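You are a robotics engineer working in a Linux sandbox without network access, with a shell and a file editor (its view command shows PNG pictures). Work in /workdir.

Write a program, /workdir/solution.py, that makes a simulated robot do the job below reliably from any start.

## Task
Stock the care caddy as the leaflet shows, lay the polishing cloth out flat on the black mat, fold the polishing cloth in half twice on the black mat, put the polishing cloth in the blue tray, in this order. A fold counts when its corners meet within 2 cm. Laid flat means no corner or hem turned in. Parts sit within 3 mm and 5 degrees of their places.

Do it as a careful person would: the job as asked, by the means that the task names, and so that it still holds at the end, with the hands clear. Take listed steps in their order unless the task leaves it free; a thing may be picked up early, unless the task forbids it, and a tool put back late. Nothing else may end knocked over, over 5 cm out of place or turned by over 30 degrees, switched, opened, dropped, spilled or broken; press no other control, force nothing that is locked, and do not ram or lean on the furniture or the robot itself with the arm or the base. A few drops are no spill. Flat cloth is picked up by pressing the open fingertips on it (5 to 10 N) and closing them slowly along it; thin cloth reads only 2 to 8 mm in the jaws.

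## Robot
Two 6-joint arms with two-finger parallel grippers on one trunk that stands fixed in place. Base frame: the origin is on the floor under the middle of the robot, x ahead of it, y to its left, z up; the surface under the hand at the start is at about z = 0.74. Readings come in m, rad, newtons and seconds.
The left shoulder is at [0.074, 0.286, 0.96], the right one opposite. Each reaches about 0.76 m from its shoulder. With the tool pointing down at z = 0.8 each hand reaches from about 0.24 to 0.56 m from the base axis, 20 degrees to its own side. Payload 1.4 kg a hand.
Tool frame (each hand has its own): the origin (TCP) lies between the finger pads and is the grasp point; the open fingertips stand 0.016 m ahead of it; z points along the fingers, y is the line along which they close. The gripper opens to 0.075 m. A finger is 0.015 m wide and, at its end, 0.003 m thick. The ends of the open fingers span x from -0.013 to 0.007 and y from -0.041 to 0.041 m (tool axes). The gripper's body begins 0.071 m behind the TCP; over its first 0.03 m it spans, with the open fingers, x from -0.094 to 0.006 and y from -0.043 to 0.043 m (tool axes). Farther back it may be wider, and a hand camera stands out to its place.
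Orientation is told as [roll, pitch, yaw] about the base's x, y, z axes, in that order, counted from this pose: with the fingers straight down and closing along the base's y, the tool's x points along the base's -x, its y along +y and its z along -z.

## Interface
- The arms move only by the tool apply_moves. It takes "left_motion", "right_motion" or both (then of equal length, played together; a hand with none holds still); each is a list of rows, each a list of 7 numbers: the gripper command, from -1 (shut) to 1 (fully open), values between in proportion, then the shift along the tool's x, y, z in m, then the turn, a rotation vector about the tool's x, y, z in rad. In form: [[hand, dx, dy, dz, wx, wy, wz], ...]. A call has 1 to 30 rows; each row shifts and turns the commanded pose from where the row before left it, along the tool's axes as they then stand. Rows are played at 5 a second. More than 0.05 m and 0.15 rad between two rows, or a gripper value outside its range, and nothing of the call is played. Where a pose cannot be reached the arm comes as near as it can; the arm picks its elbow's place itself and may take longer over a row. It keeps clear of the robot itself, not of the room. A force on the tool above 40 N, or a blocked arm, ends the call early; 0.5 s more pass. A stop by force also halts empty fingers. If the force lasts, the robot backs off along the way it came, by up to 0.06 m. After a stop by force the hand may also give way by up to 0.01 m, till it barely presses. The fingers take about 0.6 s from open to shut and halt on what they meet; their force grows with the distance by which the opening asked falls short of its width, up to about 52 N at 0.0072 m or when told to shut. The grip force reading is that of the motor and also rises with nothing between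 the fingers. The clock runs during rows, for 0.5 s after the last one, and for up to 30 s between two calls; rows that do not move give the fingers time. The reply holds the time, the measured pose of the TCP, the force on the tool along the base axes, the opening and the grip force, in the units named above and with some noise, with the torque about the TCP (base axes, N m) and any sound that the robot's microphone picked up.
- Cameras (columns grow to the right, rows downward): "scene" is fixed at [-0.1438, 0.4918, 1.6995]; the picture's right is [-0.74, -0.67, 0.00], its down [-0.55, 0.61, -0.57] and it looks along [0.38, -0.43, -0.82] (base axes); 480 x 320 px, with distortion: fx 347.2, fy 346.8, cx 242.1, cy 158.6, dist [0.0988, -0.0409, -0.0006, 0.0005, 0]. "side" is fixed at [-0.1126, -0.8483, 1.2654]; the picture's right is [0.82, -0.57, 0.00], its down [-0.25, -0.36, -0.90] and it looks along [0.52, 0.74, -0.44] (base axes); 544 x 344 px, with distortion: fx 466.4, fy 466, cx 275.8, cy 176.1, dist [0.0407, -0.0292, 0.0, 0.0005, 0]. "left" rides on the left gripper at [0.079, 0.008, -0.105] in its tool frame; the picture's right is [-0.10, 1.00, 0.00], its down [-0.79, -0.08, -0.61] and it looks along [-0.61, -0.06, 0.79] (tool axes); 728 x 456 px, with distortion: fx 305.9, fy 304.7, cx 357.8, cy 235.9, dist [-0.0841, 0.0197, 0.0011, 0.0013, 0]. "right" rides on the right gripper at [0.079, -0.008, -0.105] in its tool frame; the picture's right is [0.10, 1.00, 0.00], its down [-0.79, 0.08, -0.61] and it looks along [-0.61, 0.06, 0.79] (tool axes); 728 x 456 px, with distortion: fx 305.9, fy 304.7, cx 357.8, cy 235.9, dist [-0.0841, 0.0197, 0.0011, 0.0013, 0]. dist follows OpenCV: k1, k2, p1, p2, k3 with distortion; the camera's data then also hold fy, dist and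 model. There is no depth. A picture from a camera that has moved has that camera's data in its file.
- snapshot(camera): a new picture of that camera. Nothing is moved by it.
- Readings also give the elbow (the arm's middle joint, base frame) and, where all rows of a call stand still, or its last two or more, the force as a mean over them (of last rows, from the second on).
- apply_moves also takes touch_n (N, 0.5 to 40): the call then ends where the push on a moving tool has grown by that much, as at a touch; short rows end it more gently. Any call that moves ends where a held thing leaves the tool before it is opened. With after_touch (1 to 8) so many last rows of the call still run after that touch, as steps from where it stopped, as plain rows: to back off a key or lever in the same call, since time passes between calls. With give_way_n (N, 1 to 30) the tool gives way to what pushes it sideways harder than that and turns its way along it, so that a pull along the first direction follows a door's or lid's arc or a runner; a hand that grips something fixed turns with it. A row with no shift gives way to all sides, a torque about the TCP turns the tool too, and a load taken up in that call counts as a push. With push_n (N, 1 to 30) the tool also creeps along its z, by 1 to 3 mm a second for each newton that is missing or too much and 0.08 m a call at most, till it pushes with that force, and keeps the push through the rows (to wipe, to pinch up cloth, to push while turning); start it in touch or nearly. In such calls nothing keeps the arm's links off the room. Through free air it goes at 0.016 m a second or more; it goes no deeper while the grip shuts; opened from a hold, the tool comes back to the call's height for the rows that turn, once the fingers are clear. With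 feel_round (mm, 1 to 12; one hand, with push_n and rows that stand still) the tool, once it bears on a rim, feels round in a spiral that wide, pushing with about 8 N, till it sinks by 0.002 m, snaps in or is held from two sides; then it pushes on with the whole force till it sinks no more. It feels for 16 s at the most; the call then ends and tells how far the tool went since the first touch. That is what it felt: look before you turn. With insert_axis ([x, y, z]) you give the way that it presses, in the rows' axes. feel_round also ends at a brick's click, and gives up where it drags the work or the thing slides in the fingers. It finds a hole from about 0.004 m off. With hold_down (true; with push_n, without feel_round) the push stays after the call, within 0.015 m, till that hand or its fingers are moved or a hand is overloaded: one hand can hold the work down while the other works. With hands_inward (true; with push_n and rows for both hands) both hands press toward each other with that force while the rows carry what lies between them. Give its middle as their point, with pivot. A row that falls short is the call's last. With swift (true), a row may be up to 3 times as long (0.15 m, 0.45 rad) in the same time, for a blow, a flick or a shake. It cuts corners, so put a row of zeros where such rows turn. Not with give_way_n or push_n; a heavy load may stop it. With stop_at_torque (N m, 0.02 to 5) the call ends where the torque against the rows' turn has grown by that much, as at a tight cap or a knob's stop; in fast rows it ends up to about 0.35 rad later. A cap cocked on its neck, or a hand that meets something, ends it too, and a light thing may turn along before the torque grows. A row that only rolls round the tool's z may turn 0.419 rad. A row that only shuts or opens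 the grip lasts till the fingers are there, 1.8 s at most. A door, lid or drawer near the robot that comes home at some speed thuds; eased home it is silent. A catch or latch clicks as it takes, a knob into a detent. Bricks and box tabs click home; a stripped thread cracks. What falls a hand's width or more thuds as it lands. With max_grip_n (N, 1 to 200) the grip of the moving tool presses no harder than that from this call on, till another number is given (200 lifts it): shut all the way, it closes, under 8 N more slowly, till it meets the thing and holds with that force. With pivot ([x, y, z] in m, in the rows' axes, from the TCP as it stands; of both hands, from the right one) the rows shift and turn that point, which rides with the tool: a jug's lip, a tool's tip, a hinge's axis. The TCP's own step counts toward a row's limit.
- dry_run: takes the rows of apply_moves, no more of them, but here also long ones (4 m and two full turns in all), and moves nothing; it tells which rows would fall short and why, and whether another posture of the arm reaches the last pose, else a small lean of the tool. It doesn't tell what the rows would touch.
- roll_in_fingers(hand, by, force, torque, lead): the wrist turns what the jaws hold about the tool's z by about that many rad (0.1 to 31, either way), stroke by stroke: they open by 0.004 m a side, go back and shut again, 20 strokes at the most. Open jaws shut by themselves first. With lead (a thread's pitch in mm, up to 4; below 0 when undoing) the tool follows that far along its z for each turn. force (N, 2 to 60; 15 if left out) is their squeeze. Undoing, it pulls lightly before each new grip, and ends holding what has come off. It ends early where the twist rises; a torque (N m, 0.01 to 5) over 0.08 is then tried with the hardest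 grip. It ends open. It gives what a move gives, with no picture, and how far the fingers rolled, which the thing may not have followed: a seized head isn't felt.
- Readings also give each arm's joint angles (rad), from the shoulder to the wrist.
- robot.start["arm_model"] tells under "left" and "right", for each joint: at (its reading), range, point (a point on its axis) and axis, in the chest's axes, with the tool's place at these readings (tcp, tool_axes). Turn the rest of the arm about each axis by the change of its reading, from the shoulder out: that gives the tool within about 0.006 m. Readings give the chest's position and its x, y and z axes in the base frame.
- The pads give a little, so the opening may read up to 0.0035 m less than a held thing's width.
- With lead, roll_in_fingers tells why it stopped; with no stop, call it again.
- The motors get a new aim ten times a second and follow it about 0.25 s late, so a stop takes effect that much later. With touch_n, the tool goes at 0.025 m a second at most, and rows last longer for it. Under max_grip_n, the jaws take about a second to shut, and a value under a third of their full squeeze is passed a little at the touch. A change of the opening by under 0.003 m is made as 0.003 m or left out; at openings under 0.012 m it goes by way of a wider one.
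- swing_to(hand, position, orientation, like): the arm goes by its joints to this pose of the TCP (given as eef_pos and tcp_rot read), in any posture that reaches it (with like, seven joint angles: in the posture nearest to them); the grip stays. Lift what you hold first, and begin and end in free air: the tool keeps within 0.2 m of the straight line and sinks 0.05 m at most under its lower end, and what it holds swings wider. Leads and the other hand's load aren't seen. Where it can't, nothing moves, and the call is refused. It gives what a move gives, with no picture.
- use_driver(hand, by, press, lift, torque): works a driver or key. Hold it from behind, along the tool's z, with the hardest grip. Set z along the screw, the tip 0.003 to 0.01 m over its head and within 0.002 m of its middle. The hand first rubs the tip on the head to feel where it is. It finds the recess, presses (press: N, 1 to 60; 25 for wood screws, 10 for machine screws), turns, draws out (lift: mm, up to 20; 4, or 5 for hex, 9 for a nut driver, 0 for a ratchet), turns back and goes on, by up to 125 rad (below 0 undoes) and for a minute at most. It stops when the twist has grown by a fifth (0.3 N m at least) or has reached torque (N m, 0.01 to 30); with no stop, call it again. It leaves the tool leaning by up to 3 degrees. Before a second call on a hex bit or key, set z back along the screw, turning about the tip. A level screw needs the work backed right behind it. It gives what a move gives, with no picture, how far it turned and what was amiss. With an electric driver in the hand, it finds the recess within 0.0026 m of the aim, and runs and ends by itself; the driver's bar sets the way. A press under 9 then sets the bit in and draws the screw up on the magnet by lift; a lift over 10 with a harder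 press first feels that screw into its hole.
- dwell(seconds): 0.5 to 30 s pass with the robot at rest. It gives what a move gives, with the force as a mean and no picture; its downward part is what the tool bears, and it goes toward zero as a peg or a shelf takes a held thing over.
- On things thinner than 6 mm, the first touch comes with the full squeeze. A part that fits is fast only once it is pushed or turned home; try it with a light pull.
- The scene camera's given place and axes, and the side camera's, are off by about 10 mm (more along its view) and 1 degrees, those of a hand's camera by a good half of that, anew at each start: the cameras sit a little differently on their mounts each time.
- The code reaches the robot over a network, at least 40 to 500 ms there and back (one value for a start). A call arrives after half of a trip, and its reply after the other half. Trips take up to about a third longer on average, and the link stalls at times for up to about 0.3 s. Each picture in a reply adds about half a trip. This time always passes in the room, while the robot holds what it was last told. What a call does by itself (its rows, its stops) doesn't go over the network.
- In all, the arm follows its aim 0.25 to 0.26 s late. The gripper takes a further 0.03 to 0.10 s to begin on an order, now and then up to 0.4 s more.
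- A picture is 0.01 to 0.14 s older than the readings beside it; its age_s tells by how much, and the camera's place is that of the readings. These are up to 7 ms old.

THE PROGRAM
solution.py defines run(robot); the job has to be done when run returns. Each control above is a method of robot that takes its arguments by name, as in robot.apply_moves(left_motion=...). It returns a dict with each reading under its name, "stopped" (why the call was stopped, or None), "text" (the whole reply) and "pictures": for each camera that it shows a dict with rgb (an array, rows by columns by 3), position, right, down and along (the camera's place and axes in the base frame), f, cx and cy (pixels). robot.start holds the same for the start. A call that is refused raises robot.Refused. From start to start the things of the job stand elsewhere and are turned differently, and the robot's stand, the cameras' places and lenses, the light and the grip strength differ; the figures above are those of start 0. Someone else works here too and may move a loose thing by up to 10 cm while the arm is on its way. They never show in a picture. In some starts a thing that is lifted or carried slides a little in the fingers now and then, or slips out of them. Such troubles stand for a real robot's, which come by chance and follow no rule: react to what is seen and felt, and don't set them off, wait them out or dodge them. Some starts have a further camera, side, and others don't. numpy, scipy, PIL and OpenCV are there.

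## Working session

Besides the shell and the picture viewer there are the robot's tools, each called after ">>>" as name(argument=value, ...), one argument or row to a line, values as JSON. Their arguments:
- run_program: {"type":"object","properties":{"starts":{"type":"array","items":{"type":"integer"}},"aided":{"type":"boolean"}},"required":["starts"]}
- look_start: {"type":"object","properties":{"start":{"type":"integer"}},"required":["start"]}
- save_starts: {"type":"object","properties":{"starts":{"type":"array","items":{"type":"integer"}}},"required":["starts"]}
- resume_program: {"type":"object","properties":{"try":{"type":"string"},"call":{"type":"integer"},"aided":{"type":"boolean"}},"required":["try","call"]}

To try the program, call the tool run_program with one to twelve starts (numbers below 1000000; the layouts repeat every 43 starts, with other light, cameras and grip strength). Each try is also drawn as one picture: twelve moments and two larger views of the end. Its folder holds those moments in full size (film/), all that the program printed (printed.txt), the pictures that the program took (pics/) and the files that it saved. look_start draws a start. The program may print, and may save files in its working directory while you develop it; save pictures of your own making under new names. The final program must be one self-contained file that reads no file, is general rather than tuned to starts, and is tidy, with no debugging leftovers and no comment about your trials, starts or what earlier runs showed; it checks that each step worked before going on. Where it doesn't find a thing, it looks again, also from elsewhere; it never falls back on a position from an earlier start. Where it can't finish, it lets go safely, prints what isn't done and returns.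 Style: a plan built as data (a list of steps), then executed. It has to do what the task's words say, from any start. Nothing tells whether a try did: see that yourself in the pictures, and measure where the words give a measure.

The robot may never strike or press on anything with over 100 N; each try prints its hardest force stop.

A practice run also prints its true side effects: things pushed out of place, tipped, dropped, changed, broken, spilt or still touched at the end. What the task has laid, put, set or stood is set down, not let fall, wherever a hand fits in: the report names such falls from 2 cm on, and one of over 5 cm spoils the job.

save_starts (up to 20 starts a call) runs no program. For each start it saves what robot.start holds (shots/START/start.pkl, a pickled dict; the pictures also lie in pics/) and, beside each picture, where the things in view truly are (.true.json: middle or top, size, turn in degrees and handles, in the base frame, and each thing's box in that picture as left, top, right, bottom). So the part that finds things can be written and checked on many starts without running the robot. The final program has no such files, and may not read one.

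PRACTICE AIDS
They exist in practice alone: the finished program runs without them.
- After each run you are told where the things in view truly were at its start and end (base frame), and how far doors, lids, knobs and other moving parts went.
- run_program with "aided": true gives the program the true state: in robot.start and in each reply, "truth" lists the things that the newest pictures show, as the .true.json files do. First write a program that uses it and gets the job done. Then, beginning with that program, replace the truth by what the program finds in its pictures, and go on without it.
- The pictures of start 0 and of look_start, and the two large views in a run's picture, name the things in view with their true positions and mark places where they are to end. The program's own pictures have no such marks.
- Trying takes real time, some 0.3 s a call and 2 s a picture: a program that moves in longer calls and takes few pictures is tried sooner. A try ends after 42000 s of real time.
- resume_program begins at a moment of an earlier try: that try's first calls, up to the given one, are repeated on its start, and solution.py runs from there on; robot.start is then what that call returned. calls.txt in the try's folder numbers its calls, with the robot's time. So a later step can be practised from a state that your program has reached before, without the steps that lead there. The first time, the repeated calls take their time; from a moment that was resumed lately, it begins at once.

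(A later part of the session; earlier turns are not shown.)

```bash
cd /workdir && ls && wc -l src/* dev/* && cat dev/x_probe.py && cat dev/hooks.py && cat dev/mk.sh
```

```text
__pycache__
dev
pics
py
runs
shots
solution.py
src
start0
view
   108 src/a_base.py
   164 src/b_motion.py
   177 src/c_view.py
   143 src/d_landmarks.py
   107 src/e_calibration.py
    17 src/e_room.py
    98 src/f_cell.py
    84 src/g_cloth_sight.py
  1833 dev/cal.pkl
    38 dev/fake.py
    37 dev/hooks.py
    48 dev/lib.py
     2 dev/mk.sh
    16 dev/reach.py
    12 dev/sheet.py
    10 dev/summ.py
    10 dev/summ2.py
    64 dev/t_cal.py
    26 dev/t_cal2.py
    20 dev/t_mount.py
    16 dev/t_sur.py
    27 dev/x_calib.py
    30 dev/x_cloth1.py
   101 dev/x_cloth2.py
   135 dev/x_cloth3.py
    58 dev/x_probe.py
    20 dev/x_t.py
  3401 total

import re
def rows_of(h, poses):
    rows = []; last = h.aim
    for X in poses:
        st = inverse(last) @ X; last = X; rows.append([-1.0, *map(float, st[:3,3]), *map(float, rotvec(st[:3,:3]))])
    return rows
def rpose(c, s, p, rng):
    r = c.radial(s, p); lean = rng.choice([0, 0, rng.uniform(0, 0.8)])
    return frame(tool_axes(r, lean) @ rot([0, 0, rng.uniform(-1.9, 1.9)]), p)
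def probe(c, n):
    rng = np.random.default_rng(n); data = []; t0 = time.time()
    while len(data) < 450 and time.time()-t0 < 330:
        kind = 'body' if rng.random() < 0.25 else 'arm'; paths = {}
        if kind == 'arm':
            p = np.array([rng.uniform(0.27, 0.55), rng.uniform(-0.2, 0.2), rng.choice([0.76, 0.8, rng.uniform(0.8, 1.05)])])
            off = rng.normal(0, 1, 3)*[0.07, 0.03, 0.03*(p[2] > 0.81)]
            for s, h in c.hands.items():
                X = rpose(c, s, p + h.sign*off, rng); d = unit(np.r_[h.arm.base - X[:2,3], 0] * [0.4, 1, 0])
                paths[s] = [shifted(X, d*a) for a in np.linspace(0.17, -0.02, 29)]
        else:
            s = SIDES[rng.integers(2)]; h = c.hands[s]
            X = rpose(c, s, np.array([0.2, h.sign*rng.uniform(-0.2, 0.6), rng.choice([0.76, 0.78, rng.uniform(0.78, 0.95)])]), rng)
            paths[s] = [shifted(X, [a, 0, 0]) for a in np.linspace(0.15, -0.03, 29)]
        qs = {}
        for s, path in paths.items():
            q = c.hands[s].arm.at; qs[s] = []
            for X in path:
                q = c.hands[s].arm.solve(X, q, 0.06)
                if q is None: break
                qs[s].append(q)
        k = min(len(q) for q in qs.values())
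        if k < 15: continue
        try: text = c.rig.robot._r.dry_run(**{s+'_motion': rows_of(c.hands[s], p[:k]) for s, p in paths.items()})['text']
        except Exception as e: text = 'ERR ' + str(e)
        data.append(dict(kind=kind, qs={s: np.array(q[:k]) for s, q in qs.items()}, text=text))
    pickle.dump((data, {k: v for k, v in c.rig.robot.start.items() if k not in ('pictures', 'truth')}), open('probe.pkl', 'wb'))
def run(robot):
    robot = Spy(robot); c = Cell(robot); tag('survey')
    n = int(os.getcwd().split('start')[-1])
    c.survey(); m = c.mat.place; say('mat', m, TR('black mat')['top'])
    c.move({s: c.stance(s, [0.30, h.sign*0.33, 0.97]) for s, h in c.hands.items()}, {s: -1 for s in SIDES})
    try: probe(c, n)
    except Exception: say(traceback.format_exc())
    tag('parts')
    for x, dy, z, roll in [(0.24, -0.30, 0.98, 0), (0.30, -0.16, 0.98, 1.1), (0.30, -0.50, 0.98, -1.1), (m[0]+0.0, -0.325, 0.93, 0), (m[0]+0.07, -0.325, 0.92, 0)]:
        p = [x, m[1]+dy, z]; r = c.radial('right', p)
        try: c.move({'right': c.stance('right', p, 0, 0, float(np.clip(roll + r, -1.8, 1.8)))}, rest=1); c.look('right')
        except Exception: say(traceback.format_exc())
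    tag('leaflet'); c.move({'right': c.stance('right', [m[0]+0.03, m[1]-0.25, 1.0], 0.6)}, rest=1); c.look('right')
    for s, h in c.hands.items():
        for p in ([m[0]-0.08, m[1]+h.sign*0.12], [min(m[0]+0.10, 0.52), m[1]+h.sign*0.10]):
            X = c.stance(s, [*p, MAT_Z+0.075]); X = shifted(X, [0,0,MAT_Z-tips_of(X)[2]])
            c.move({s: [c.stance(s, [*p, 0.95]), shifted(X, [0,0,0.04])]}, {s: grip_for(0.04)}); tag('touch'); c.look(s)
            for dz in (0.01, 0.0, -0.01, -0.02, -0.03):
                c.move({s: shifted(X, [0,0,dz])}, speed=0.05); say('press', s, dz, tips_of(c.pose(s)) - tips_of(X), h.force, np.degrees(rotvec(c.pose(s)[:3,:3] @ X[:3,:3].T)))
            c.move({s: [shifted(X, [0,0,0.05]), c.stance(s, [*p, 0.95])]})
        c.move({s: c.stance(s, [0.30, h.sign*0.33, 0.97])})

# ---------------- development hooks ----------------
import pickle, time, os, sys, traceback
np.set_printoptions(precision=3, suppress=True, linewidth=200)
_LOG = open('log.txt', 'w')
_STATE = dict(calls=0, truth={}, t0=time.time(), shots=0, t=0)
def say(*a):
    print(f"[{_STATE['calls']} t{_STATE['t']} r{time.time()-_STATE['t0']:.0f}]", *a, file=_LOG, flush=True)
def TR(name='polishing cloth'):
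    return _STATE['truth'].get(name)
class Spy:
    def __init__(self, robot):
        self._r = robot; self.start = robot.start; self.Refused = robot.Refused
        _STATE['truth'].update({t['name']: t for t in robot.start.get('truth', [])})
    def __getattr__(self, name):
        f = getattr(self._r, name)
        def call(**kw):
            r = f(**kw); _STATE['calls'] += 1; _STATE['t'] = r.get('t', _STATE['t'])
            _STATE['truth'].update({t['name']: t for t in r.get('truth', [])})
            odd = {k: v for k, v in r.items() if k not in ('text', 'truth', 'pictures', 't', 'taken') and not k.startswith(('left_', 'right_', 'chest')) and 'joints allow' not in k and v is not None}
            if odd: say('   note', name, {k: v for k, v in kw.items() if 'motion' not in k}, str(odd)[:330])
            return r
        return call
    def __getstate__(self): return dict(start=self.start)
    def __setstate__(self, d): self.__dict__.update(d); self._r = None
_look = Cell.look
def _spy_look(self, side, *a, **k):
    v = _look(self, side, *a, **k); _STATE['shots'] += 1
    os.makedirs('views', exist_ok=True)
    v.name = f"{_STATE['calls']:03d}_{side}"
    d = {k: x for k, x in v.__dict__.items() if k not in ('images', 'hidden', 'rgb')}
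    d['png'] = cv2.imencode('.png', v.rgb)[1]; d['hid'] = np.packbits(v.hidden); d['truth'] = dict(_STATE['truth']); d['tag'] = _STATE.get('tag')
    d['tools'] = {s: self.pose(s) for s in SIDES}; d['widths'] = {s: self.hands[s].width for s in SIDES}; d['mat'] = None if self.mat is None else self.mat.place
    pickle.dump(d, open(f'views/{v.name}.pkl', 'wb'))
    return v
Cell.look = _spy_look
def tag(t): _STATE['tag'] = t
#!/bin/bash
cd /workdir; cat src/*.py "$@" > solution.py; python3 -m py_compile solution.py && wc -l solution.py; date
```

```bash
cd /workdir && cat src/a_base.py src/b_motion.py src/c_view.py
```

```text
import math

import cv2
import numpy as np
from scipy import ndimage, optimize
from scipy.spatial.transform import Rotation

SIDES = ("left", "right")
TABLE_Z = 0.740
MAT_Z = 0.744
OPEN_WIDTH = 0.075
TIP_AHEAD = 0.016
FINGERS_DOWN = np.diag([-1.0, 1.0, -1.0])
UP = np.array([0.0, 0.0, 1.0])


def rot(vector):
    return cv2.Rodrigues(np.asarray(vector, float))[0]


def rotvec(matrix):
    return Rotation.from_matrix(matrix).as_rotvec()


def unit(v):
    v = np.asarray(v, float)
    return v / max(np.linalg.norm(v), 1e-12)


def wrap(angle, period=2 * math.pi):
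    return (angle + period / 2) % period - period / 2


def frame(axes, origin):
    pose = np.eye(4)
    pose[:3, :3], pose[:3, 3] = axes, origin
    return pose


def inverse(pose):
    return frame(pose[:3, :3].T, -pose[:3, :3].T @ pose[:3, 3])


def apply(pose, points):
    return np.asarray(points, float) @ pose[:3, :3].T + pose[:3, 3]


def nudge(six):
    return frame(rot(six[3:]), six[:3])


def shifted(pose, by):
    return frame(pose[:3, :3], pose[:3, 3] + by)


def tool_axes(yaw, lean=0.0, roll=0.0):
    """Fingers down, turned by yaw, their tips leaning ahead by lean."""
    return rot([0, 0, yaw]) @ rot([0, -lean, 0]) @ rot([roll, 0, 0]) @ FINGERS_DOWN


def blend(a, b, share):
    turn = rot(share * rotvec(a[:3, :3].T @ b[:3, :3]))
    return frame(a[:3, :3] @ turn, a[:3, 3] + share * (b[:3, 3] - a[:3, 3]))


class Kinematics:
    """One arm's joints, from the robot's own description of it."""

    JOINTS = [0, 1, 3, 4, 5, 6]

    def __init__(self, start, side):
        model = start["arm_model"][side]
        chest = np.array(start["chest position"], float)
        self.at = np.array(model["at"])[self.JOINTS]
        self.range = np.array(model["range"])[self.JOINTS]
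        self.points = np.array(model["point"])[self.JOINTS] + chest
        self.axes = np.array([unit(a) for a in np.array(model["axis"])[self.JOINTS]])
        axes = Rotation.from_matrix(np.array(model["tool_axes"]).T).as_matrix()
        self.tool = frame(axes, np.array(model["tcp"]) + chest)
        self.base = self.points[0, :2]

    def chain(self, q):
        """Tool pose, and each joint's point and axis, at joint angles q."""
        turn, shift = np.eye(3), np.zeros(3)
        points, axes = np.empty((6, 3)), np.empty((6, 3))
        for i in range(6):
            points[i], axes[i] = turn @ self.points[i] + shift, turn @ self.axes[i]
            turn = turn @ rot(self.axes[i] * (q[i] - self.at[i]))
            shift = points[i] - turn @ self.points[i]
        return frame(turn, shift) @ self.tool, points, axes

    def forward(self, q):
        return self.chain(q)[0]

    def solve(self, pose, q=None, margin=0.04):
        """Joint angles that give this pose, or None where it is out of reach."""
        q = np.array(self.at if q is None else q, float)
        low, high = self.range[:, 0] + margin, self.range[:, 1] - margin
        low[2] = 0.5
        for _ in range(25):
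            now, points, axes = self.chain(q)
            miss = np.r_[pose[:3, 3] - now[:3, 3], 0.3 * cv2.Rodrigues(pose[:3, :3] @ now[:3, :3].T)[0].ravel()]
            if np.linalg.norm(miss) < 2e-4:
                return q
            jacobian = np.vstack([np.cross(axes, now[:3, 3] - points).T, 0.3 * axes.T])
            step = jacobian.T @ np.linalg.solve(jacobian @ jacobian.T + 1e-5 * np.eye(6), miss)
            q = np.clip(q + step * min(1.0, 0.6 / np.abs(step).max()), low, high)
        return None


class Trouble(Exception):
    """A step that cannot be finished."""


class Hand:
    """What one hand was last told, and what it last read."""

    FRICTION = np.array([0.0035, 0.010, 0.011, 0.007, 0.005, 0.006])

    def __init__(self, start, side):
        self.side = side
        self.sign = 1.0 if side == "left" else -1.0
        self.arm = Kinematics(start, side)
        self.read(start)
        self.goal = self.arm.tool.copy()
        self.aim = self.arm.tool.copy()
        self.lead = np.zeros(6)
        self.grip = 1.0

    def read(self, reply):
        name = self.side
        self.q = np.array(reply[name + "_joint angles"], float)[Kinematics.JOINTS]
        axes = Rotation.from_euler("xyz", reply[name + "_tcp_rot"]).as_matrix() @ FINGERS_DOWN
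        self.pose = frame(axes, reply[name + "_eef_pos"])
        self.width = reply[name + "_gripper_width"]
        self.force = np.array(reply.get(name + "_mean force", reply[name + "_ft_force"]), float)

    def commands(self, path):
        """For each (pose, grip): the pose to command, led by as much as the joints trail, and that lead."""
        q = self.arm.solve(self.goal, self.q, margin=0.0)
        q, lead, result = self.q if q is None else q, self.lead, []
        for pose, _ in path:
            new = self.arm.solve(pose, q, margin=0.0)
            if new is None:
                result.append((pose, lead))
                continue
            lead = np.clip(lead + np.clip(12 * (new - q), -self.FRICTION, self.FRICTION), -self.FRICTION, self.FRICTION)
            q = new
            result.append((self.arm.forward(q + lead) @ inverse(self.arm.forward(q)) @ pose, lead))
        return result


def grip_for(width):
    return float(np.clip(2 * width / OPEN_WIDTH - 1, -1, 1))


def gap(a, b):
    """Distance and angle between two poses."""
    return np.linalg.norm(a[:3, 3] - b[:3, 3]), np.linalg.norm(rotvec(a[:3, :3].T @ b[:3, :3]))


class Rig:
    """Turns poses in the robot's readings into rows, and keeps track of the commanded poses."""

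    def __init__(self, robot):
        self.robot = robot
        self.hands = {side: Hand(robot.start, side) for side in SIDES}
        self.reply = robot.start

    def take(self, reply):
        self.reply = reply
        for hand in self.hands.values():
            hand.read(reply)
        return reply

    def play(self, paths, **options):
        """Plays lists of (pose, grip), one row each. Returns why it stopped early, or None."""
        count = max(len(path) for path in paths.values())
        for first in range(0, count, 30):
            motions, parts = {}, {}
            for side, path in paths.items():
                hand = self.hands[side]
                part = (path + path[-1:] * count)[first:min(first + 30, count)]
                parts[side] = [(*row, *command) for row, command in zip(part, hand.commands(part))]
                rows, last = [], hand.aim
                for _, grip, aim, _ in parts[side]:
                    step = inverse(last) @ aim
                    rows.append([float(v) for v in (grip, *step[:3, 3], *rotvec(step[:3, :3]))])
                    last = aim
                motions[side + "_motion"] = rows
            reply = self.take(self.robot.apply_moves(**motions, **options))
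            astray = [self.follow(self.hands[side], part, reply["stopped"], options) for side, part in parts.items()]
            if reply["stopped"] or any(astray):
                return reply["stopped"] or "a hand fell short of its path"
        return None

    def follow(self, hand, part, stopped, options):
        """Works out where a call left the commanded pose; true if the hand did not keep to its path."""
        before = (hand.goal, hand.grip, hand.aim, hand.lead)
        hand.goal, hand.grip, hand.aim, hand.lead = part[-1]
        distance, angle = gap(hand.goal, hand.pose)
        short = any(key.startswith(hand.side) and "out of reach" in key for key in self.reply)
        astray = short or angle > 0.1 or (distance > 0.03 and "push_n" not in options)
        if stopped or astray:
            stops = [(blend(a[0], b[0], s), b[1], blend(a[2], b[2], s), b[3])
                     for a, b in zip([before] + part, part) for s in np.linspace(0, 1, 11)]
            hand.goal, hand.grip, hand.aim, hand.lead = min(stops, key=lambda s: np.dot(gap(s[0], hand.pose), (1, 0.1)))
            distance, angle = gap(hand.goal, hand.pose)
            if short or distance > 0.02 or angle > 0.06:
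                hand.goal, hand.aim = hand.pose.copy(), hand.pose.copy()
        if "push_n" in options:
            off = hand.pose[:3, 3] - hand.goal[:3, 3]
            along = hand.goal[:3, 2]
            off = off if "feel_round" in options else along * (along @ off)
            hand.goal, hand.aim = shifted(hand.goal, off), shifted(hand.aim, off + 0.002 * along)
        return astray and not stopped

    def route(self, goals, grips=None, speed=0.2, by_joints=False):
        """Rows that take the hands together through their lists of poses."""
        goals = {side: goal if isinstance(goal, list) else [goal] for side, goal in goals.items()}
        paths = {side: [] for side in goals}
        last = {side: self.hands[side].goal for side in goals}
        for leg in range(max(len(goal) for goal in goals.values())):
            ends = {side: goal[min(leg, len(goal) - 1)] for side, goal in goals.items()}
            curves = {side: self.curve(self.hands[side], last[side], end, by_joints) for side, end in ends.items()}
            rows = 1
            for curve in curves.values():
                poses = [curve(s) for s in np.linspace(0, 1, 7)]
                distance, angle = 6 * np.max([gap(a, b) for a, b in zip(poses, poses[1:])], axis=0)
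                rows = max(rows, math.ceil(distance / min(0.035, speed / 5) - 1e-6), math.ceil(angle / 0.11))
            for side, curve in curves.items():
                grip = (grips or {}).get(side, self.hands[side].grip)
                paths[side] += [(curve((i + 1) / rows), grip) for i in range(rows)]
            last = ends
        return paths

    @staticmethod
    def curve(hand, a, b, by_joints):
        """The way from pose a to b: straight where the arm can do that, else by its joints."""
        qa = hand.arm.solve(a, hand.q, margin=0.0)
        qb = hand.arm.solve(b, hand.q, margin=0.0)
        if qa is not None and qb is not None:
            if by_joints or any(hand.arm.solve(blend(a, b, s), qa + s * (qb - qa), 0.01) is None for s in (0.25, 0.5, 0.75)):
                return lambda s: hand.arm.forward(qa + s * (qb - qa))
        return lambda s: blend(a, b, s)

    def go(self, goals, grips=None, speed=0.2, rest=0, by_joints=False, **options):
        paths = self.route(goals, grips, speed, by_joints)
        stopped = self.play({side: path + path[-1:] * rest for side, path in paths.items()}, **options)
        if not stopped and not options:
            for side in goals:
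                hand = self.hands[side]
                if hand.pose[2, 3] > MAT_Z + 0.1:
                    hand.aim = shifted(hand.aim, 0.3 * (hand.pose[:3, 3] - hand.goal[:3, 3]))
        return stopped

    def trim(self, sides, within=0.0015, tries=3):
        """Works the hands onto their goals against the joints' friction."""
        for _ in range(tries):
            paths = {}
            for side in sides:
                hand = self.hands[side]
                if np.linalg.norm(hand.goal[:3, 3] - hand.pose[:3, 3]) > within:
                    goal = hand.goal
                    hand.aim = shifted(hand.aim, hand.pose[:3, 3] - goal[:3, 3])
                    hand.goal = frame(goal[:3, :3], hand.pose[:3, 3])
                    paths[side] = [(goal, hand.grip)]
            if not paths or self.play(paths):
                return

    def picture(self, camera):
        return self.robot.snapshot(camera=camera)["pictures"][camera]


class View:
    """A picture with its lens, and the camera's pose (right, down, along) in the base frame."""

    def __init__(self, picture):
        self.rgb = np.ascontiguousarray(picture["rgb"], np.uint8)
        self.height, self.width = self.rgb.shape[:2]
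        self.focal = np.array([picture["f"], picture.get("fy", picture["f"])], float)
        self.centre = np.array([picture["cx"], picture["cy"]], float)
        self.dist = np.array(picture.get("dist", np.zeros(5)), float)
        axes = np.column_stack([picture["right"], picture["down"], picture["along"]])
        self.told = frame(Rotation.from_matrix(axes).as_matrix(), picture["position"])
        self.pose = self.told.copy()
        self.hidden = np.zeros((self.height, self.width), bool)
        self.images = {}

    def cached(self, convert):
        if convert not in self.images:
            self.images[convert] = convert(self.rgb)
        return self.images[convert]

    def lens(self, local):
        """Pixels of points given in the camera's own axes; nan where they are far out of sight."""
        depth = np.maximum(local[..., 2], 1e-6)
        x, y = local[..., 0] / depth, local[..., 1] / depth
        r2 = x * x + y * y
        k1, k2, p1, p2, k3 = self.dist
        gain = np.where(r2 < 4.0, 1 + r2 * (k1 + r2 * (k2 + r2 * k3)), np.nan)
        u = x * gain + 2 * p1 * x * y + p2 * (r2 + 2 * x * x)
        v = y * gain + p1 * (r2 + 2 * y * y) + 2 * p2 * x * y
        return np.stack([u, v], -1) * self.focal + self.centre

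    def project(self, points, pose=None):
        return self.lens(apply(inverse(self.pose if pose is None else pose), points))

    def local_rays(self, pixels):
        matrix = np.array([[self.focal[0], 0, self.centre[0]], [0, self.focal[1], self.centre[1]], [0, 0, 1]])
        pixels = np.asarray(pixels, float)
        flat = cv2.undistortPointsIter(pixels.reshape(-1, 1, 2), matrix, self.dist, None, None,
                                       (cv2.TERM_CRITERIA_COUNT, 20, 0)).reshape(pixels.shape)
        return np.concatenate([flat, np.ones_like(flat[..., :1])], -1)

    def rays(self, pixels):
        return self.local_rays(pixels) @ self.pose[:3, :3].T

    def on_plane(self, pixels, z):
        rays, eye = self.rays(pixels), self.pose[:3, 3]
        return eye + rays * ((z - eye[2]) / np.minimum(rays[..., 2:], -1e-6))

    def inside(self, pixels, margin=0):
        u, v = pixels[..., 0], pixels[..., 1]
        return (u >= margin) & (v >= margin) & (u <= self.width - 1 - margin) & (v <= self.height - 1 - margin)


def sample(image, pixels):
    """The image's values at these pixels (rows by columns by 2); zero outside."""
    pixels = np.nan_to_num(pixels, nan=-9.0).astype(np.float32)
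    return cv2.remap(image, pixels[..., 0], pixels[..., 1], cv2.INTER_LINEAR, borderValue=0)


def log_colours(rgb, blur=0.8):
    return np.log(cv2.GaussianBlur(rgb.astype(np.float32), (0, 0), blur) + 8.0)


def greenness(rgb, blur=0.8):
    logs = log_colours(rgb, blur)
    return logs[..., 1] - 0.5 * (logs[..., 0] + logs[..., 2])


def along_line(a, b, count):
    return np.asarray(a, float) + np.outer((np.arange(count) + 0.5) / count, np.subtract(b, a))


def picture_normals(project, points, tangents, outward):
    """Pixels of outline points, and unit normals there that point the way of outward."""
    pixels = project(points)
    ahead = project(points + 1e-4 * tangents) - pixels
    normals = ahead[:, ::-1] * [1, -1] / np.maximum(np.linalg.norm(ahead, axis=1, keepdims=True), 1e-12)
    flip = np.sum(normals * (project(points + 1e-4 * outward) - pixels), axis=1) < 0
    return pixels, np.where(flip[:, None], -normals, normals)


def profiles(image, pixels, normals, reach):
    """Values along each normal, from -reach to reach pixels, smoothed along the outline."""
    line = pixels[:, None] + np.arange(-reach, reach + 1)[None, :, None] * normals[:, None]
    beside = (normals[:, ::-1] * [1, -1])[:, None]
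    return sum(sample(image, line + k * beside) for k in (-1.5, 0, 1.5)) / 3


def peaks(score):
    """Offset from the middle column of each row's highest value, to a fraction, and that value."""
    rows = np.arange(len(score))
    best = np.argmax(score[:, 1:-1], axis=1) + 1
    before, top, after = score[rows, best - 1], score[rows, best], score[rows, best + 1]
    fraction = 0.5 * (after - before) / np.maximum(2 * top - before - after, 1e-9)
    real = (top >= before) & (top >= after)
    return best + np.clip(fraction, -0.5, 0.5) - (score.shape[1] - 1) / 2, np.where(real, top, 0.0)


def fit(residuals, guess, spread, scale=1.0, rounds=6):
    """Least squares that shrugs off outliers; the unknowns are held near zero by their spread."""
    x, spread = np.array(guess, float), np.asarray(spread, float)
    for _ in range(rounds):
        now = np.nan_to_num(residuals(x), nan=99.0)
        columns = [np.nan_to_num(residuals(x + 1e-6 * e), nan=99.0) - now for e in np.eye(len(x))]
        jacobian = np.array(columns).T * 1e6 * spread
        step = np.zeros(len(x))
        for _ in range(5):
            weighted = jacobian.T / (scale ** 2 + (now + jacobian @ step) ** 2)
            step = -np.linalg.solve(weighted @ jacobian + np.eye(len(x)), weighted @ now + x / spread)
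        x += step * spread
        if np.abs(step).max() < 1e-3:
            break
    return x


# A finger's corners as (tool x, distance outward from its inner face, tool z).
FINGER_TIP = np.array([[0.007, 0.0, 0.016], [0.007, 0.002, 0.016], [0.007, 0.0065, -0.011],
                       [-0.004, 0.0, 0.017], [-0.004, 0.002, 0.017], [-0.025, 0.0, -0.011], [-0.025, 0.0065, -0.011]])
FINGER_ROOT = np.array([[0.007, 0.0, -0.011], [0.007, 0.0065, -0.011], [-0.025, 0.0, -0.011], [-0.025, 0.0065, -0.011],
                        [0.007, 0.023, -0.047], [0.008, 0.023, -0.07], [0.008, 0.0, -0.07],
                        [-0.068, 0.0, -0.07], [-0.068, 0.023, -0.07]])
GRIPPER_BODY = np.array([[x, y, z] for x in (0.008, -0.094) for y in (-0.043, 0.043) for z in (-0.062, -0.11)])


def finger_points(shape, width, sign):
    return shape * [1, sign, 1] + [0, sign * width / 2, 0]


def gripper_mask(view, mount, width, grow=4):
    """Pixels in which a hand's camera sees its own gripper."""
    mask = np.zeros((view.height, view.width), np.uint8)
    solids = [finger_points(shape, width, sign) for shape in (FINGER_TIP, FINGER_ROOT) for sign in (-1, 1)]
    for solid in solids + [GRIPPER_BODY]:
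        local = apply(inverse(mount), solid)
        pixels = np.nan_to_num(view.lens(local), nan=2000.0)
        cv2.fillConvexPoly(mask, cv2.convexHull(np.round(pixels).astype(np.int32)), 1)
    return cv2.dilate(mask, cv2.getStructuringElement(cv2.MORPH_ELLIPSE, (2 * grow + 1,) * 2)) > 0


def finger_outline():
    """Points on the outline of the open fingers, with tangents and outward directions (tool axes)."""
    lines = [([0.007, 0.002, 0.016], [0.007, 0.0065, -0.011], [0, 1, 0], 12),
             ([0.007, 0.0065, -0.011], [0.007, 0.02, -0.04], [0, 1, 0], 8),
             ([0.007, 0.0, 0.016], [0.007, 0.002, 0.016], [0, 0, 1], 6),
             ([0.007, 0.0, 0.016], [-0.004, 0.0, 0.017], [0, -1, 0], 6),
             ([-0.004, 0.0, 0.017], [-0.03, 0.0, -0.0205], [0, -1, 0], 12)]
    points, tangents, outward = [], [], []
    for sign in (-1, 1):
        for a, b, out, count in lines:
            a, b = finger_points(np.array([a, b]), OPEN_WIDTH, sign)
            points.append(along_line(a, b, count))
            tangents += [unit(b - a)] * count
            outward += [np.multiply(out, [1, sign, 1])] * count
    return np.vstack(points), np.array(tangents), np.array(outward, float)


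def find_mount(views, told):
    """The camera's true pose on its hand, from the dark outline of the open fingers in its pictures."""
    view = views[0]
    light = np.max([log_colours(v.rgb).max(axis=2) for v in views], axis=0)
    points, tangents, outward = finger_outline()
    _, normals = picture_normals(lambda p: view.project(p, told), points, tangents, outward)
    across, deep = np.arange(-0.018, 0.0181, 0.0012), np.arange(-0.036, 0.0361, 0.003)
    shifts = np.stack(np.meshgrid(across, across, deep), -1).reshape(-1, 3)
    pixels = view.lens(apply(inverse(told), points)[None] - shifts[:, None])
    soft = cv2.GaussianBlur(light, (0, 0), 1.2)
    contrast = np.clip(sample(soft, pixels + 3 * normals) - sample(soft, pixels - 2 * normals), -0.5, 0.5)
    six = np.r_[shifts[np.argmax(contrast.sum(axis=1))], 0, 0, 0]
    for reach in (5, 3):
        pixels, normals = picture_normals(lambda p: view.project(p, told @ nudge(six)), points, tangents, outward)
        offset, strength = peaks(np.gradient(profiles(np.exp(light / 2), pixels, normals, reach), axis=1))
        seen, keep = pixels + offset[:, None] * normals, strength > 0.2
        six = fit(lambda x: np.sum((view.project(points, told @ nudge(x)) - seen) * normals, axis=1)[keep],
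                  six, [0.03] * 3 + [0.004] * 3, scale=0.7)
    return told @ nudge(six)
```

```bash
cd /workdir && cat src/d_landmarks.py src/e_calibration.py src/e_room.py
```

```text
MAT_HALF = np.array([0.185, 0.19])
CADDY_HALF = np.array([0.068, 0.088])
CADDY_Z = 0.766
# The leaflet's plan: each part's hole as (x, y, radius) from the caddy's middle, x away from the robot.
HOLES = {"floor oil bottle": (0.028, 0.045, 0.020), "beeswax jar": (0.028, -0.032, 0.028),
         "felt buffer": (-0.036, 0.054, 0.023), "light stain pot": (-0.040, -0.008, 0.016),
         "dark stain pot": (-0.040, -0.060, 0.016)}


def circle(count):
    angles = np.linspace(0, 2 * math.pi, count, endpoint=False)
    return np.column_stack([np.cos(angles), np.sin(angles), np.zeros(count)])


def rectangle(half, z, count):
    """Points round a level rectangle, with tangents and outward directions."""
    corners = np.column_stack([np.array([[1, 1], [-1, 1], [-1, -1], [1, -1]]) * half, np.full(4, z)])
    sides = list(zip(corners, np.roll(corners, -1, axis=0)))
    tangents = np.repeat([unit(b - a) for a, b in sides], count, axis=0)
    return np.vstack([along_line(a, b, count) for a, b in sides]), tangents, np.cross(tangents, UP)


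def level_frame(place):
    return frame(rot([0, 0, place[2]]), [place[0], place[1], 0])


def level_grid(place, half, step, z):
    """A grid on a level plane round a place (x, y, turn); rows run along its x."""
    x, y = np.meshgrid(*[np.arange(-round(h / step), round(h / step) + 1) * step for h in half], indexing="ij")
    return apply(level_frame(place), np.stack([x, y, np.full_like(x, z)], -1))


def woodiness(rgb):
    logs = log_colours(rgb, 1.0)
    return logs[..., 0] - 0.5 * (logs[..., 1] + logs[..., 2])


class Mat:
    """The black mat: dull inside, green all round."""

    half, z = MAT_HALF, MAT_Z

    def __init__(self, place):
        self.place = np.array(place, float)

    def outline(self, eye):
        points, tangents, outward = rectangle(self.half, self.z, 45)
        points[np.sum((eye - points) * outward, axis=1) > 0, 2] = TABLE_Z
        return points, tangents, outward

    def edges(self, view, pixels, normals, reach):
        green = profiles(view.cached(greenness), pixels, normals, reach)
        rise = np.gradient(ndimage.gaussian_filter1d(green, 1.5 if reach > 4 else 0.6, axis=1), axis=1)
        tinted = np.abs(profiles(view.cached(yellowness), pixels, normals, reach)) > 0.45
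        return rise * ~ndimage.maximum_filter1d(tinted, 7, axis=1) / (0.01 if reach > 4 else 0.014)


class Caddy:
    """The wooden caddy: its top face is redder than its holes, its sides and the table."""

    half, z = CADDY_HALF, CADDY_Z

    def __init__(self, place):
        self.place = np.array(place, float)
        self.empty = set(HOLES)

    def outline(self, eye):
        pieces = [rectangle(self.half, self.z, 20)]
        ring = circle(20)
        for name in sorted(self.empty):
            x, y, radius = HOLES[name]
            pieces.append(([x, y, self.z] + radius * ring, np.cross(ring, UP), -ring))
        return [np.vstack(column) for column in zip(*pieces)]

    def edges(self, view, pixels, normals, reach):
        red = profiles(view.cached(red_root), pixels, normals, reach)
        return -np.gradient(ndimage.gaussian_filter1d(red, 1.0 if reach > 4 else 0.3, axis=1), axis=1) / 0.16


def yellowness(rgb):
    logs = log_colours(rgb)
    return 0.5 * (logs[..., 0] + logs[..., 1]) - logs[..., 2]


def red_root(rgb):
    return np.sqrt(cv2.GaussianBlur(rgb[..., 0].astype(np.float32), (0, 0), 0.7))


def match_rectangle(view, image, half, z, centre, window, turns, cap, gap):
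    """Best place of a rectangle outside of which the image is higher; returns its score and (x, y, turn)."""
    step = gap / 2
    hx, hy = np.round(half / step).astype(int)
    known = (~view.hidden).astype(np.float32)
    best = (0.0, None)
    for turn in turns:
        grid = level_grid([*centre, turn], half + window + gap, step, z)
        pixels = view.project(grid)
        values, seen = sample(image, pixels), sample(known, pixels) > 0.99
        total = 0.0
        for axis, (reach, length) in enumerate([(hx, hy), (hy, hx)]):
            rise = (np.roll(values, -2, axis) - np.roll(values, 2, axis)) * np.roll(seen, 2, axis) * np.roll(seen, -2, axis)
            rise = ndimage.uniform_filter1d(np.clip(rise / cap, -1, 1), 2 * length + 1, axis=1 - axis, mode="constant")
            rise = ndimage.uniform_filter1d(rise, 3, axis=axis)
            total = total + np.roll(rise, -reach, axis) - np.roll(rise, reach, axis)
        inner = (slice(hx + 2, -hx - 2), slice(hy + 2, -hy - 2))
        at = np.unravel_index(np.argmax(total[inner]), total[inner].shape)
        if total[inner][at] > best[0]:
            best = (float(total[inner][at]), np.r_[grid[inner][at][:2], turn])
    return best


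def sight(view, landmark, place, reaches, spread):
    """Shifts the hand (tool axes) till the landmark's outline lies on the picture's edges.

    Returns the shift, what the picture tells about it (an information matrix) and the share of points that fit."""
    level = level_frame(place)
    free = (~view.hidden).astype(np.float32)
    six = np.zeros(6)
    for reach in reaches:
        camera = view.tool @ nudge(six) @ view.mount
        points, tangents, outward = landmark.outline(apply(inverse(level), camera[:3, 3]))
        pixels, normals = picture_normals(lambda p: view.project(apply(level, p), camera), points, tangents, outward)
        keep = view.inside(pixels, 3) & (sample(free, pixels[None])[0] > 0.99)
        if keep.sum() < 15:
            return None
        points, pixels, normals = apply(level, points[keep]), pixels[keep], normals[keep]
        clear = ndimage.minimum_filter1d(profiles(free, pixels, normals, reach) > 0.99, 5, axis=1)
        offset, strength = peaks(landmark.edges(view, pixels, normals, reach) * clear)
        strong = strength > 1
        if strong.sum() < 15:
            return None
        points, normals, seen = points[strong], normals[strong], (pixels + offset[:, None] * normals)[strong]

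        def misses(x):
            return np.sum((view.project(points, view.tool @ nudge(x) @ view.mount) - seen) * normals, axis=1)

        six = fit(misses, six, spread, scale=max(0.6, reach / 5), rounds=3)
    now = misses(six)
    good = np.abs(now) < 1.2
    jacobian = np.array([misses(six + 1e-6 * e) - now for e in np.eye(6)]).T[good] * 1e6
    return six, jacobian.T @ jacobian, good.sum() / keep.sum()


class ArmModel:
    """Where a hand and its camera truly are: joint offsets, sag and the camera's seat, learnt from pictures."""

    SPREAD = np.array([0.02, 0.04, 0.05, 0.05, 0.04, 0.05, 0.0015, 0.0015, 0.002] + [0.0005] * 3 + [0.01] * 3)
    USUAL_SAG = np.array([0.001, 0.0015, 0.004])
    PLAY = np.array([0.0015] * 3 + [0.004] * 3)

    def __init__(self, hand, first_view):
        self.hand, self.arm = hand, hand.arm
        self.told_mount = inverse(self.arm.tool) @ first_view.told
        self.finger_mount = find_mount([first_view], self.told_mount)
        self.errors = np.zeros(len(self.SPREAD))

    def loads(self, q):
        """Weight's torque on the shoulder, the elbow and the wrist."""
        tool, points, axes = self.arm.chain(q)
        masses = [(1.2, (points[1] + points[2]) / 2), (1.0, (points[2] + points[3]) / 2),
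                  (0.4, points[4]), (0.9, (points[5] + tool[:3, 3]) / 2)]
        return np.array([sum(axes[j] @ np.cross(at - points[j], [0, 0, -9.81 * mass]) for mass, at in masses[j - 1:])
                         for j in (1, 2, 3)])

    def bend(self, loads, errors):
        return errors[:6] + np.r_[0, (self.USUAL_SAG + errors[6:9]) * loads, 0, 0]

    def mount(self, errors=None):
        tips = frame(np.eye(3), FINGER_TIP[0])
        return tips @ nudge((self.errors if errors is None else errors)[9:]) @ inverse(tips) @ self.finger_mount

    def true_pose(self, read, q):
        return self.arm.forward(q + self.bend(self.loads(q), self.errors)) @ inverse(self.arm.forward(q)) @ read

    def now(self):
        return self.true_pose(self.hand.pose, self.hand.q)

    def reading_for(self, pose, q=None):
        """The pose to command so that the hand truly stands at this one, or None where it is out of reach."""
        q = self.arm.solve(pose, self.hand.q if q is None else q, margin=0.0)
        if q is None:
            return None
        q = q - self.bend(self.loads(q), self.errors)
        inside = np.all(q > self.arm.range[:, 0] + 0.03) and np.all(q < self.arm.range[:, 1] - 0.03)
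        return self.arm.forward(q) if inside else None

    def settle(self, view):
        """Gives a picture of this hand's camera its best known pose."""
        view.tool = self.true_pose(view.read, view.q)
        view.mount = self.mount()
        view.pose = view.tool @ view.mount
        view.hidden = gripper_mask(view, self.finger_mount, view.opening)

    def adopt(self, view):
        view.side, view.q, view.opening = self.hand.side, self.hand.q.copy(), self.hand.width
        view.read = view.told @ inverse(self.told_mount)
        self.settle(view)
        return view


class Calibration:
    """Both arms' errors and the landmarks' places, fitted to all sightings so far."""

    def __init__(self, rig):
        start = rig.robot.start["pictures"]
        self.arms = {side: ArmModel(rig.hands[side], View(start[side])) for side in SIDES}
        self.sightings = []

    def note(self, view, landmark, six, information, place):
        """Keeps where the camera stood towards a landmark; the joints' play limits how much that counts."""
        model = self.arms[view.side]
        limited = information - information @ np.linalg.solve(np.diag(model.PLAY ** -2) + information, information)
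        values, vectors = np.linalg.eigh(limited)
        self.sightings.append(dict(
            side=view.side, landmark=landmark, q=view.q, loads=model.loads(view.q),
            rest=inverse(model.arm.forward(view.q)) @ view.read, mount=view.mount,
            camera=inverse(level_frame(place)) @ view.tool @ nudge(six) @ view.mount,
            weight=(vectors * np.sqrt(np.maximum(values, 0))).T))

    def refit(self):
        landmarks = list({id(s["landmark"]): s["landmark"] for s in self.sightings}.values())
        size = len(ArmModel.SPREAD)
        first = {side: i * size for i, side in enumerate(SIDES)}
        places = np.array([landmark.place for landmark in landmarks])
        known = {}

        def misses(x):
            rows = []
            for i, s in enumerate(self.sightings):
                model, errors = self.arms[s["side"]], x[first[s["side"]]:][:size]
                n = landmarks.index(s["landmark"])
                place = places[n] + x[2 * size + 3 * n:][:3]
                key = (i, errors.tobytes(), place.tobytes())
                if key not in known:
                    camera = model.arm.forward(s["q"] + model.bend(s["loads"], errors)) @ s["rest"] @ model.mount(errors)
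                    miss = s["mount"] @ inverse(level_frame(place) @ s["camera"]) @ camera @ inverse(s["mount"])
                    known[key] = s["weight"] @ np.r_[miss[:3, 3], cv2.Rodrigues(miss[:3, :3])[0].ravel()]
                rows.append(known[key])
            return np.concatenate(rows) / 2

        guess = np.r_[self.arms["left"].errors, self.arms["right"].errors, np.zeros(places.size)]
        spread = np.r_[ArmModel.SPREAD, ArmModel.SPREAD, np.full(places.size, 0.1)]
        x = fit(lambda x: 4 * misses(x), guess, spread * 1.0, scale=2.0, rounds=3)
        for side in SIDES:
            self.arms[side].errors = x[first[side]:][:size]
        for landmark, place in zip(landmarks, places + x[2 * size:].reshape(-1, 3)):
            landmark.place = place
        return misses(x) * 2


# The hand as balls (tool x, y, z, radius): fingers, body, wrist, and the camera on its stalk.
HAND_BALLS = np.array([[0.0, 0.0, 0.0, 0.016], [-0.02, 0.0, -0.035, 0.032], [-0.044, 0.0, -0.085, 0.06],
                       [-0.044, 0.0, -0.14, 0.045], [-0.044, 0.0, -0.19, 0.048], [-0.044, 0.0, -0.24, 0.048],
                       [0.03, 0.0, -0.135, 0.025], [0.085, 0.0, -0.112, 0.034]])


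def arm_balls(arm, q):
    """Middles and radii of balls that cover a hand and its forearm."""
    tool, points, _ = arm.chain(q)
    middles = np.vstack([apply(tool, HAND_BALLS[:, :3]), along_line(points[2], points[3], 5)])
    return middles, np.r_[HAND_BALLS[:, 3], np.full(5, 0.05)]


def clearance(first, second):
    return np.min(np.linalg.norm(first[0][:, None] - second[0], axis=2) - first[1][:, None] - second[1])
```

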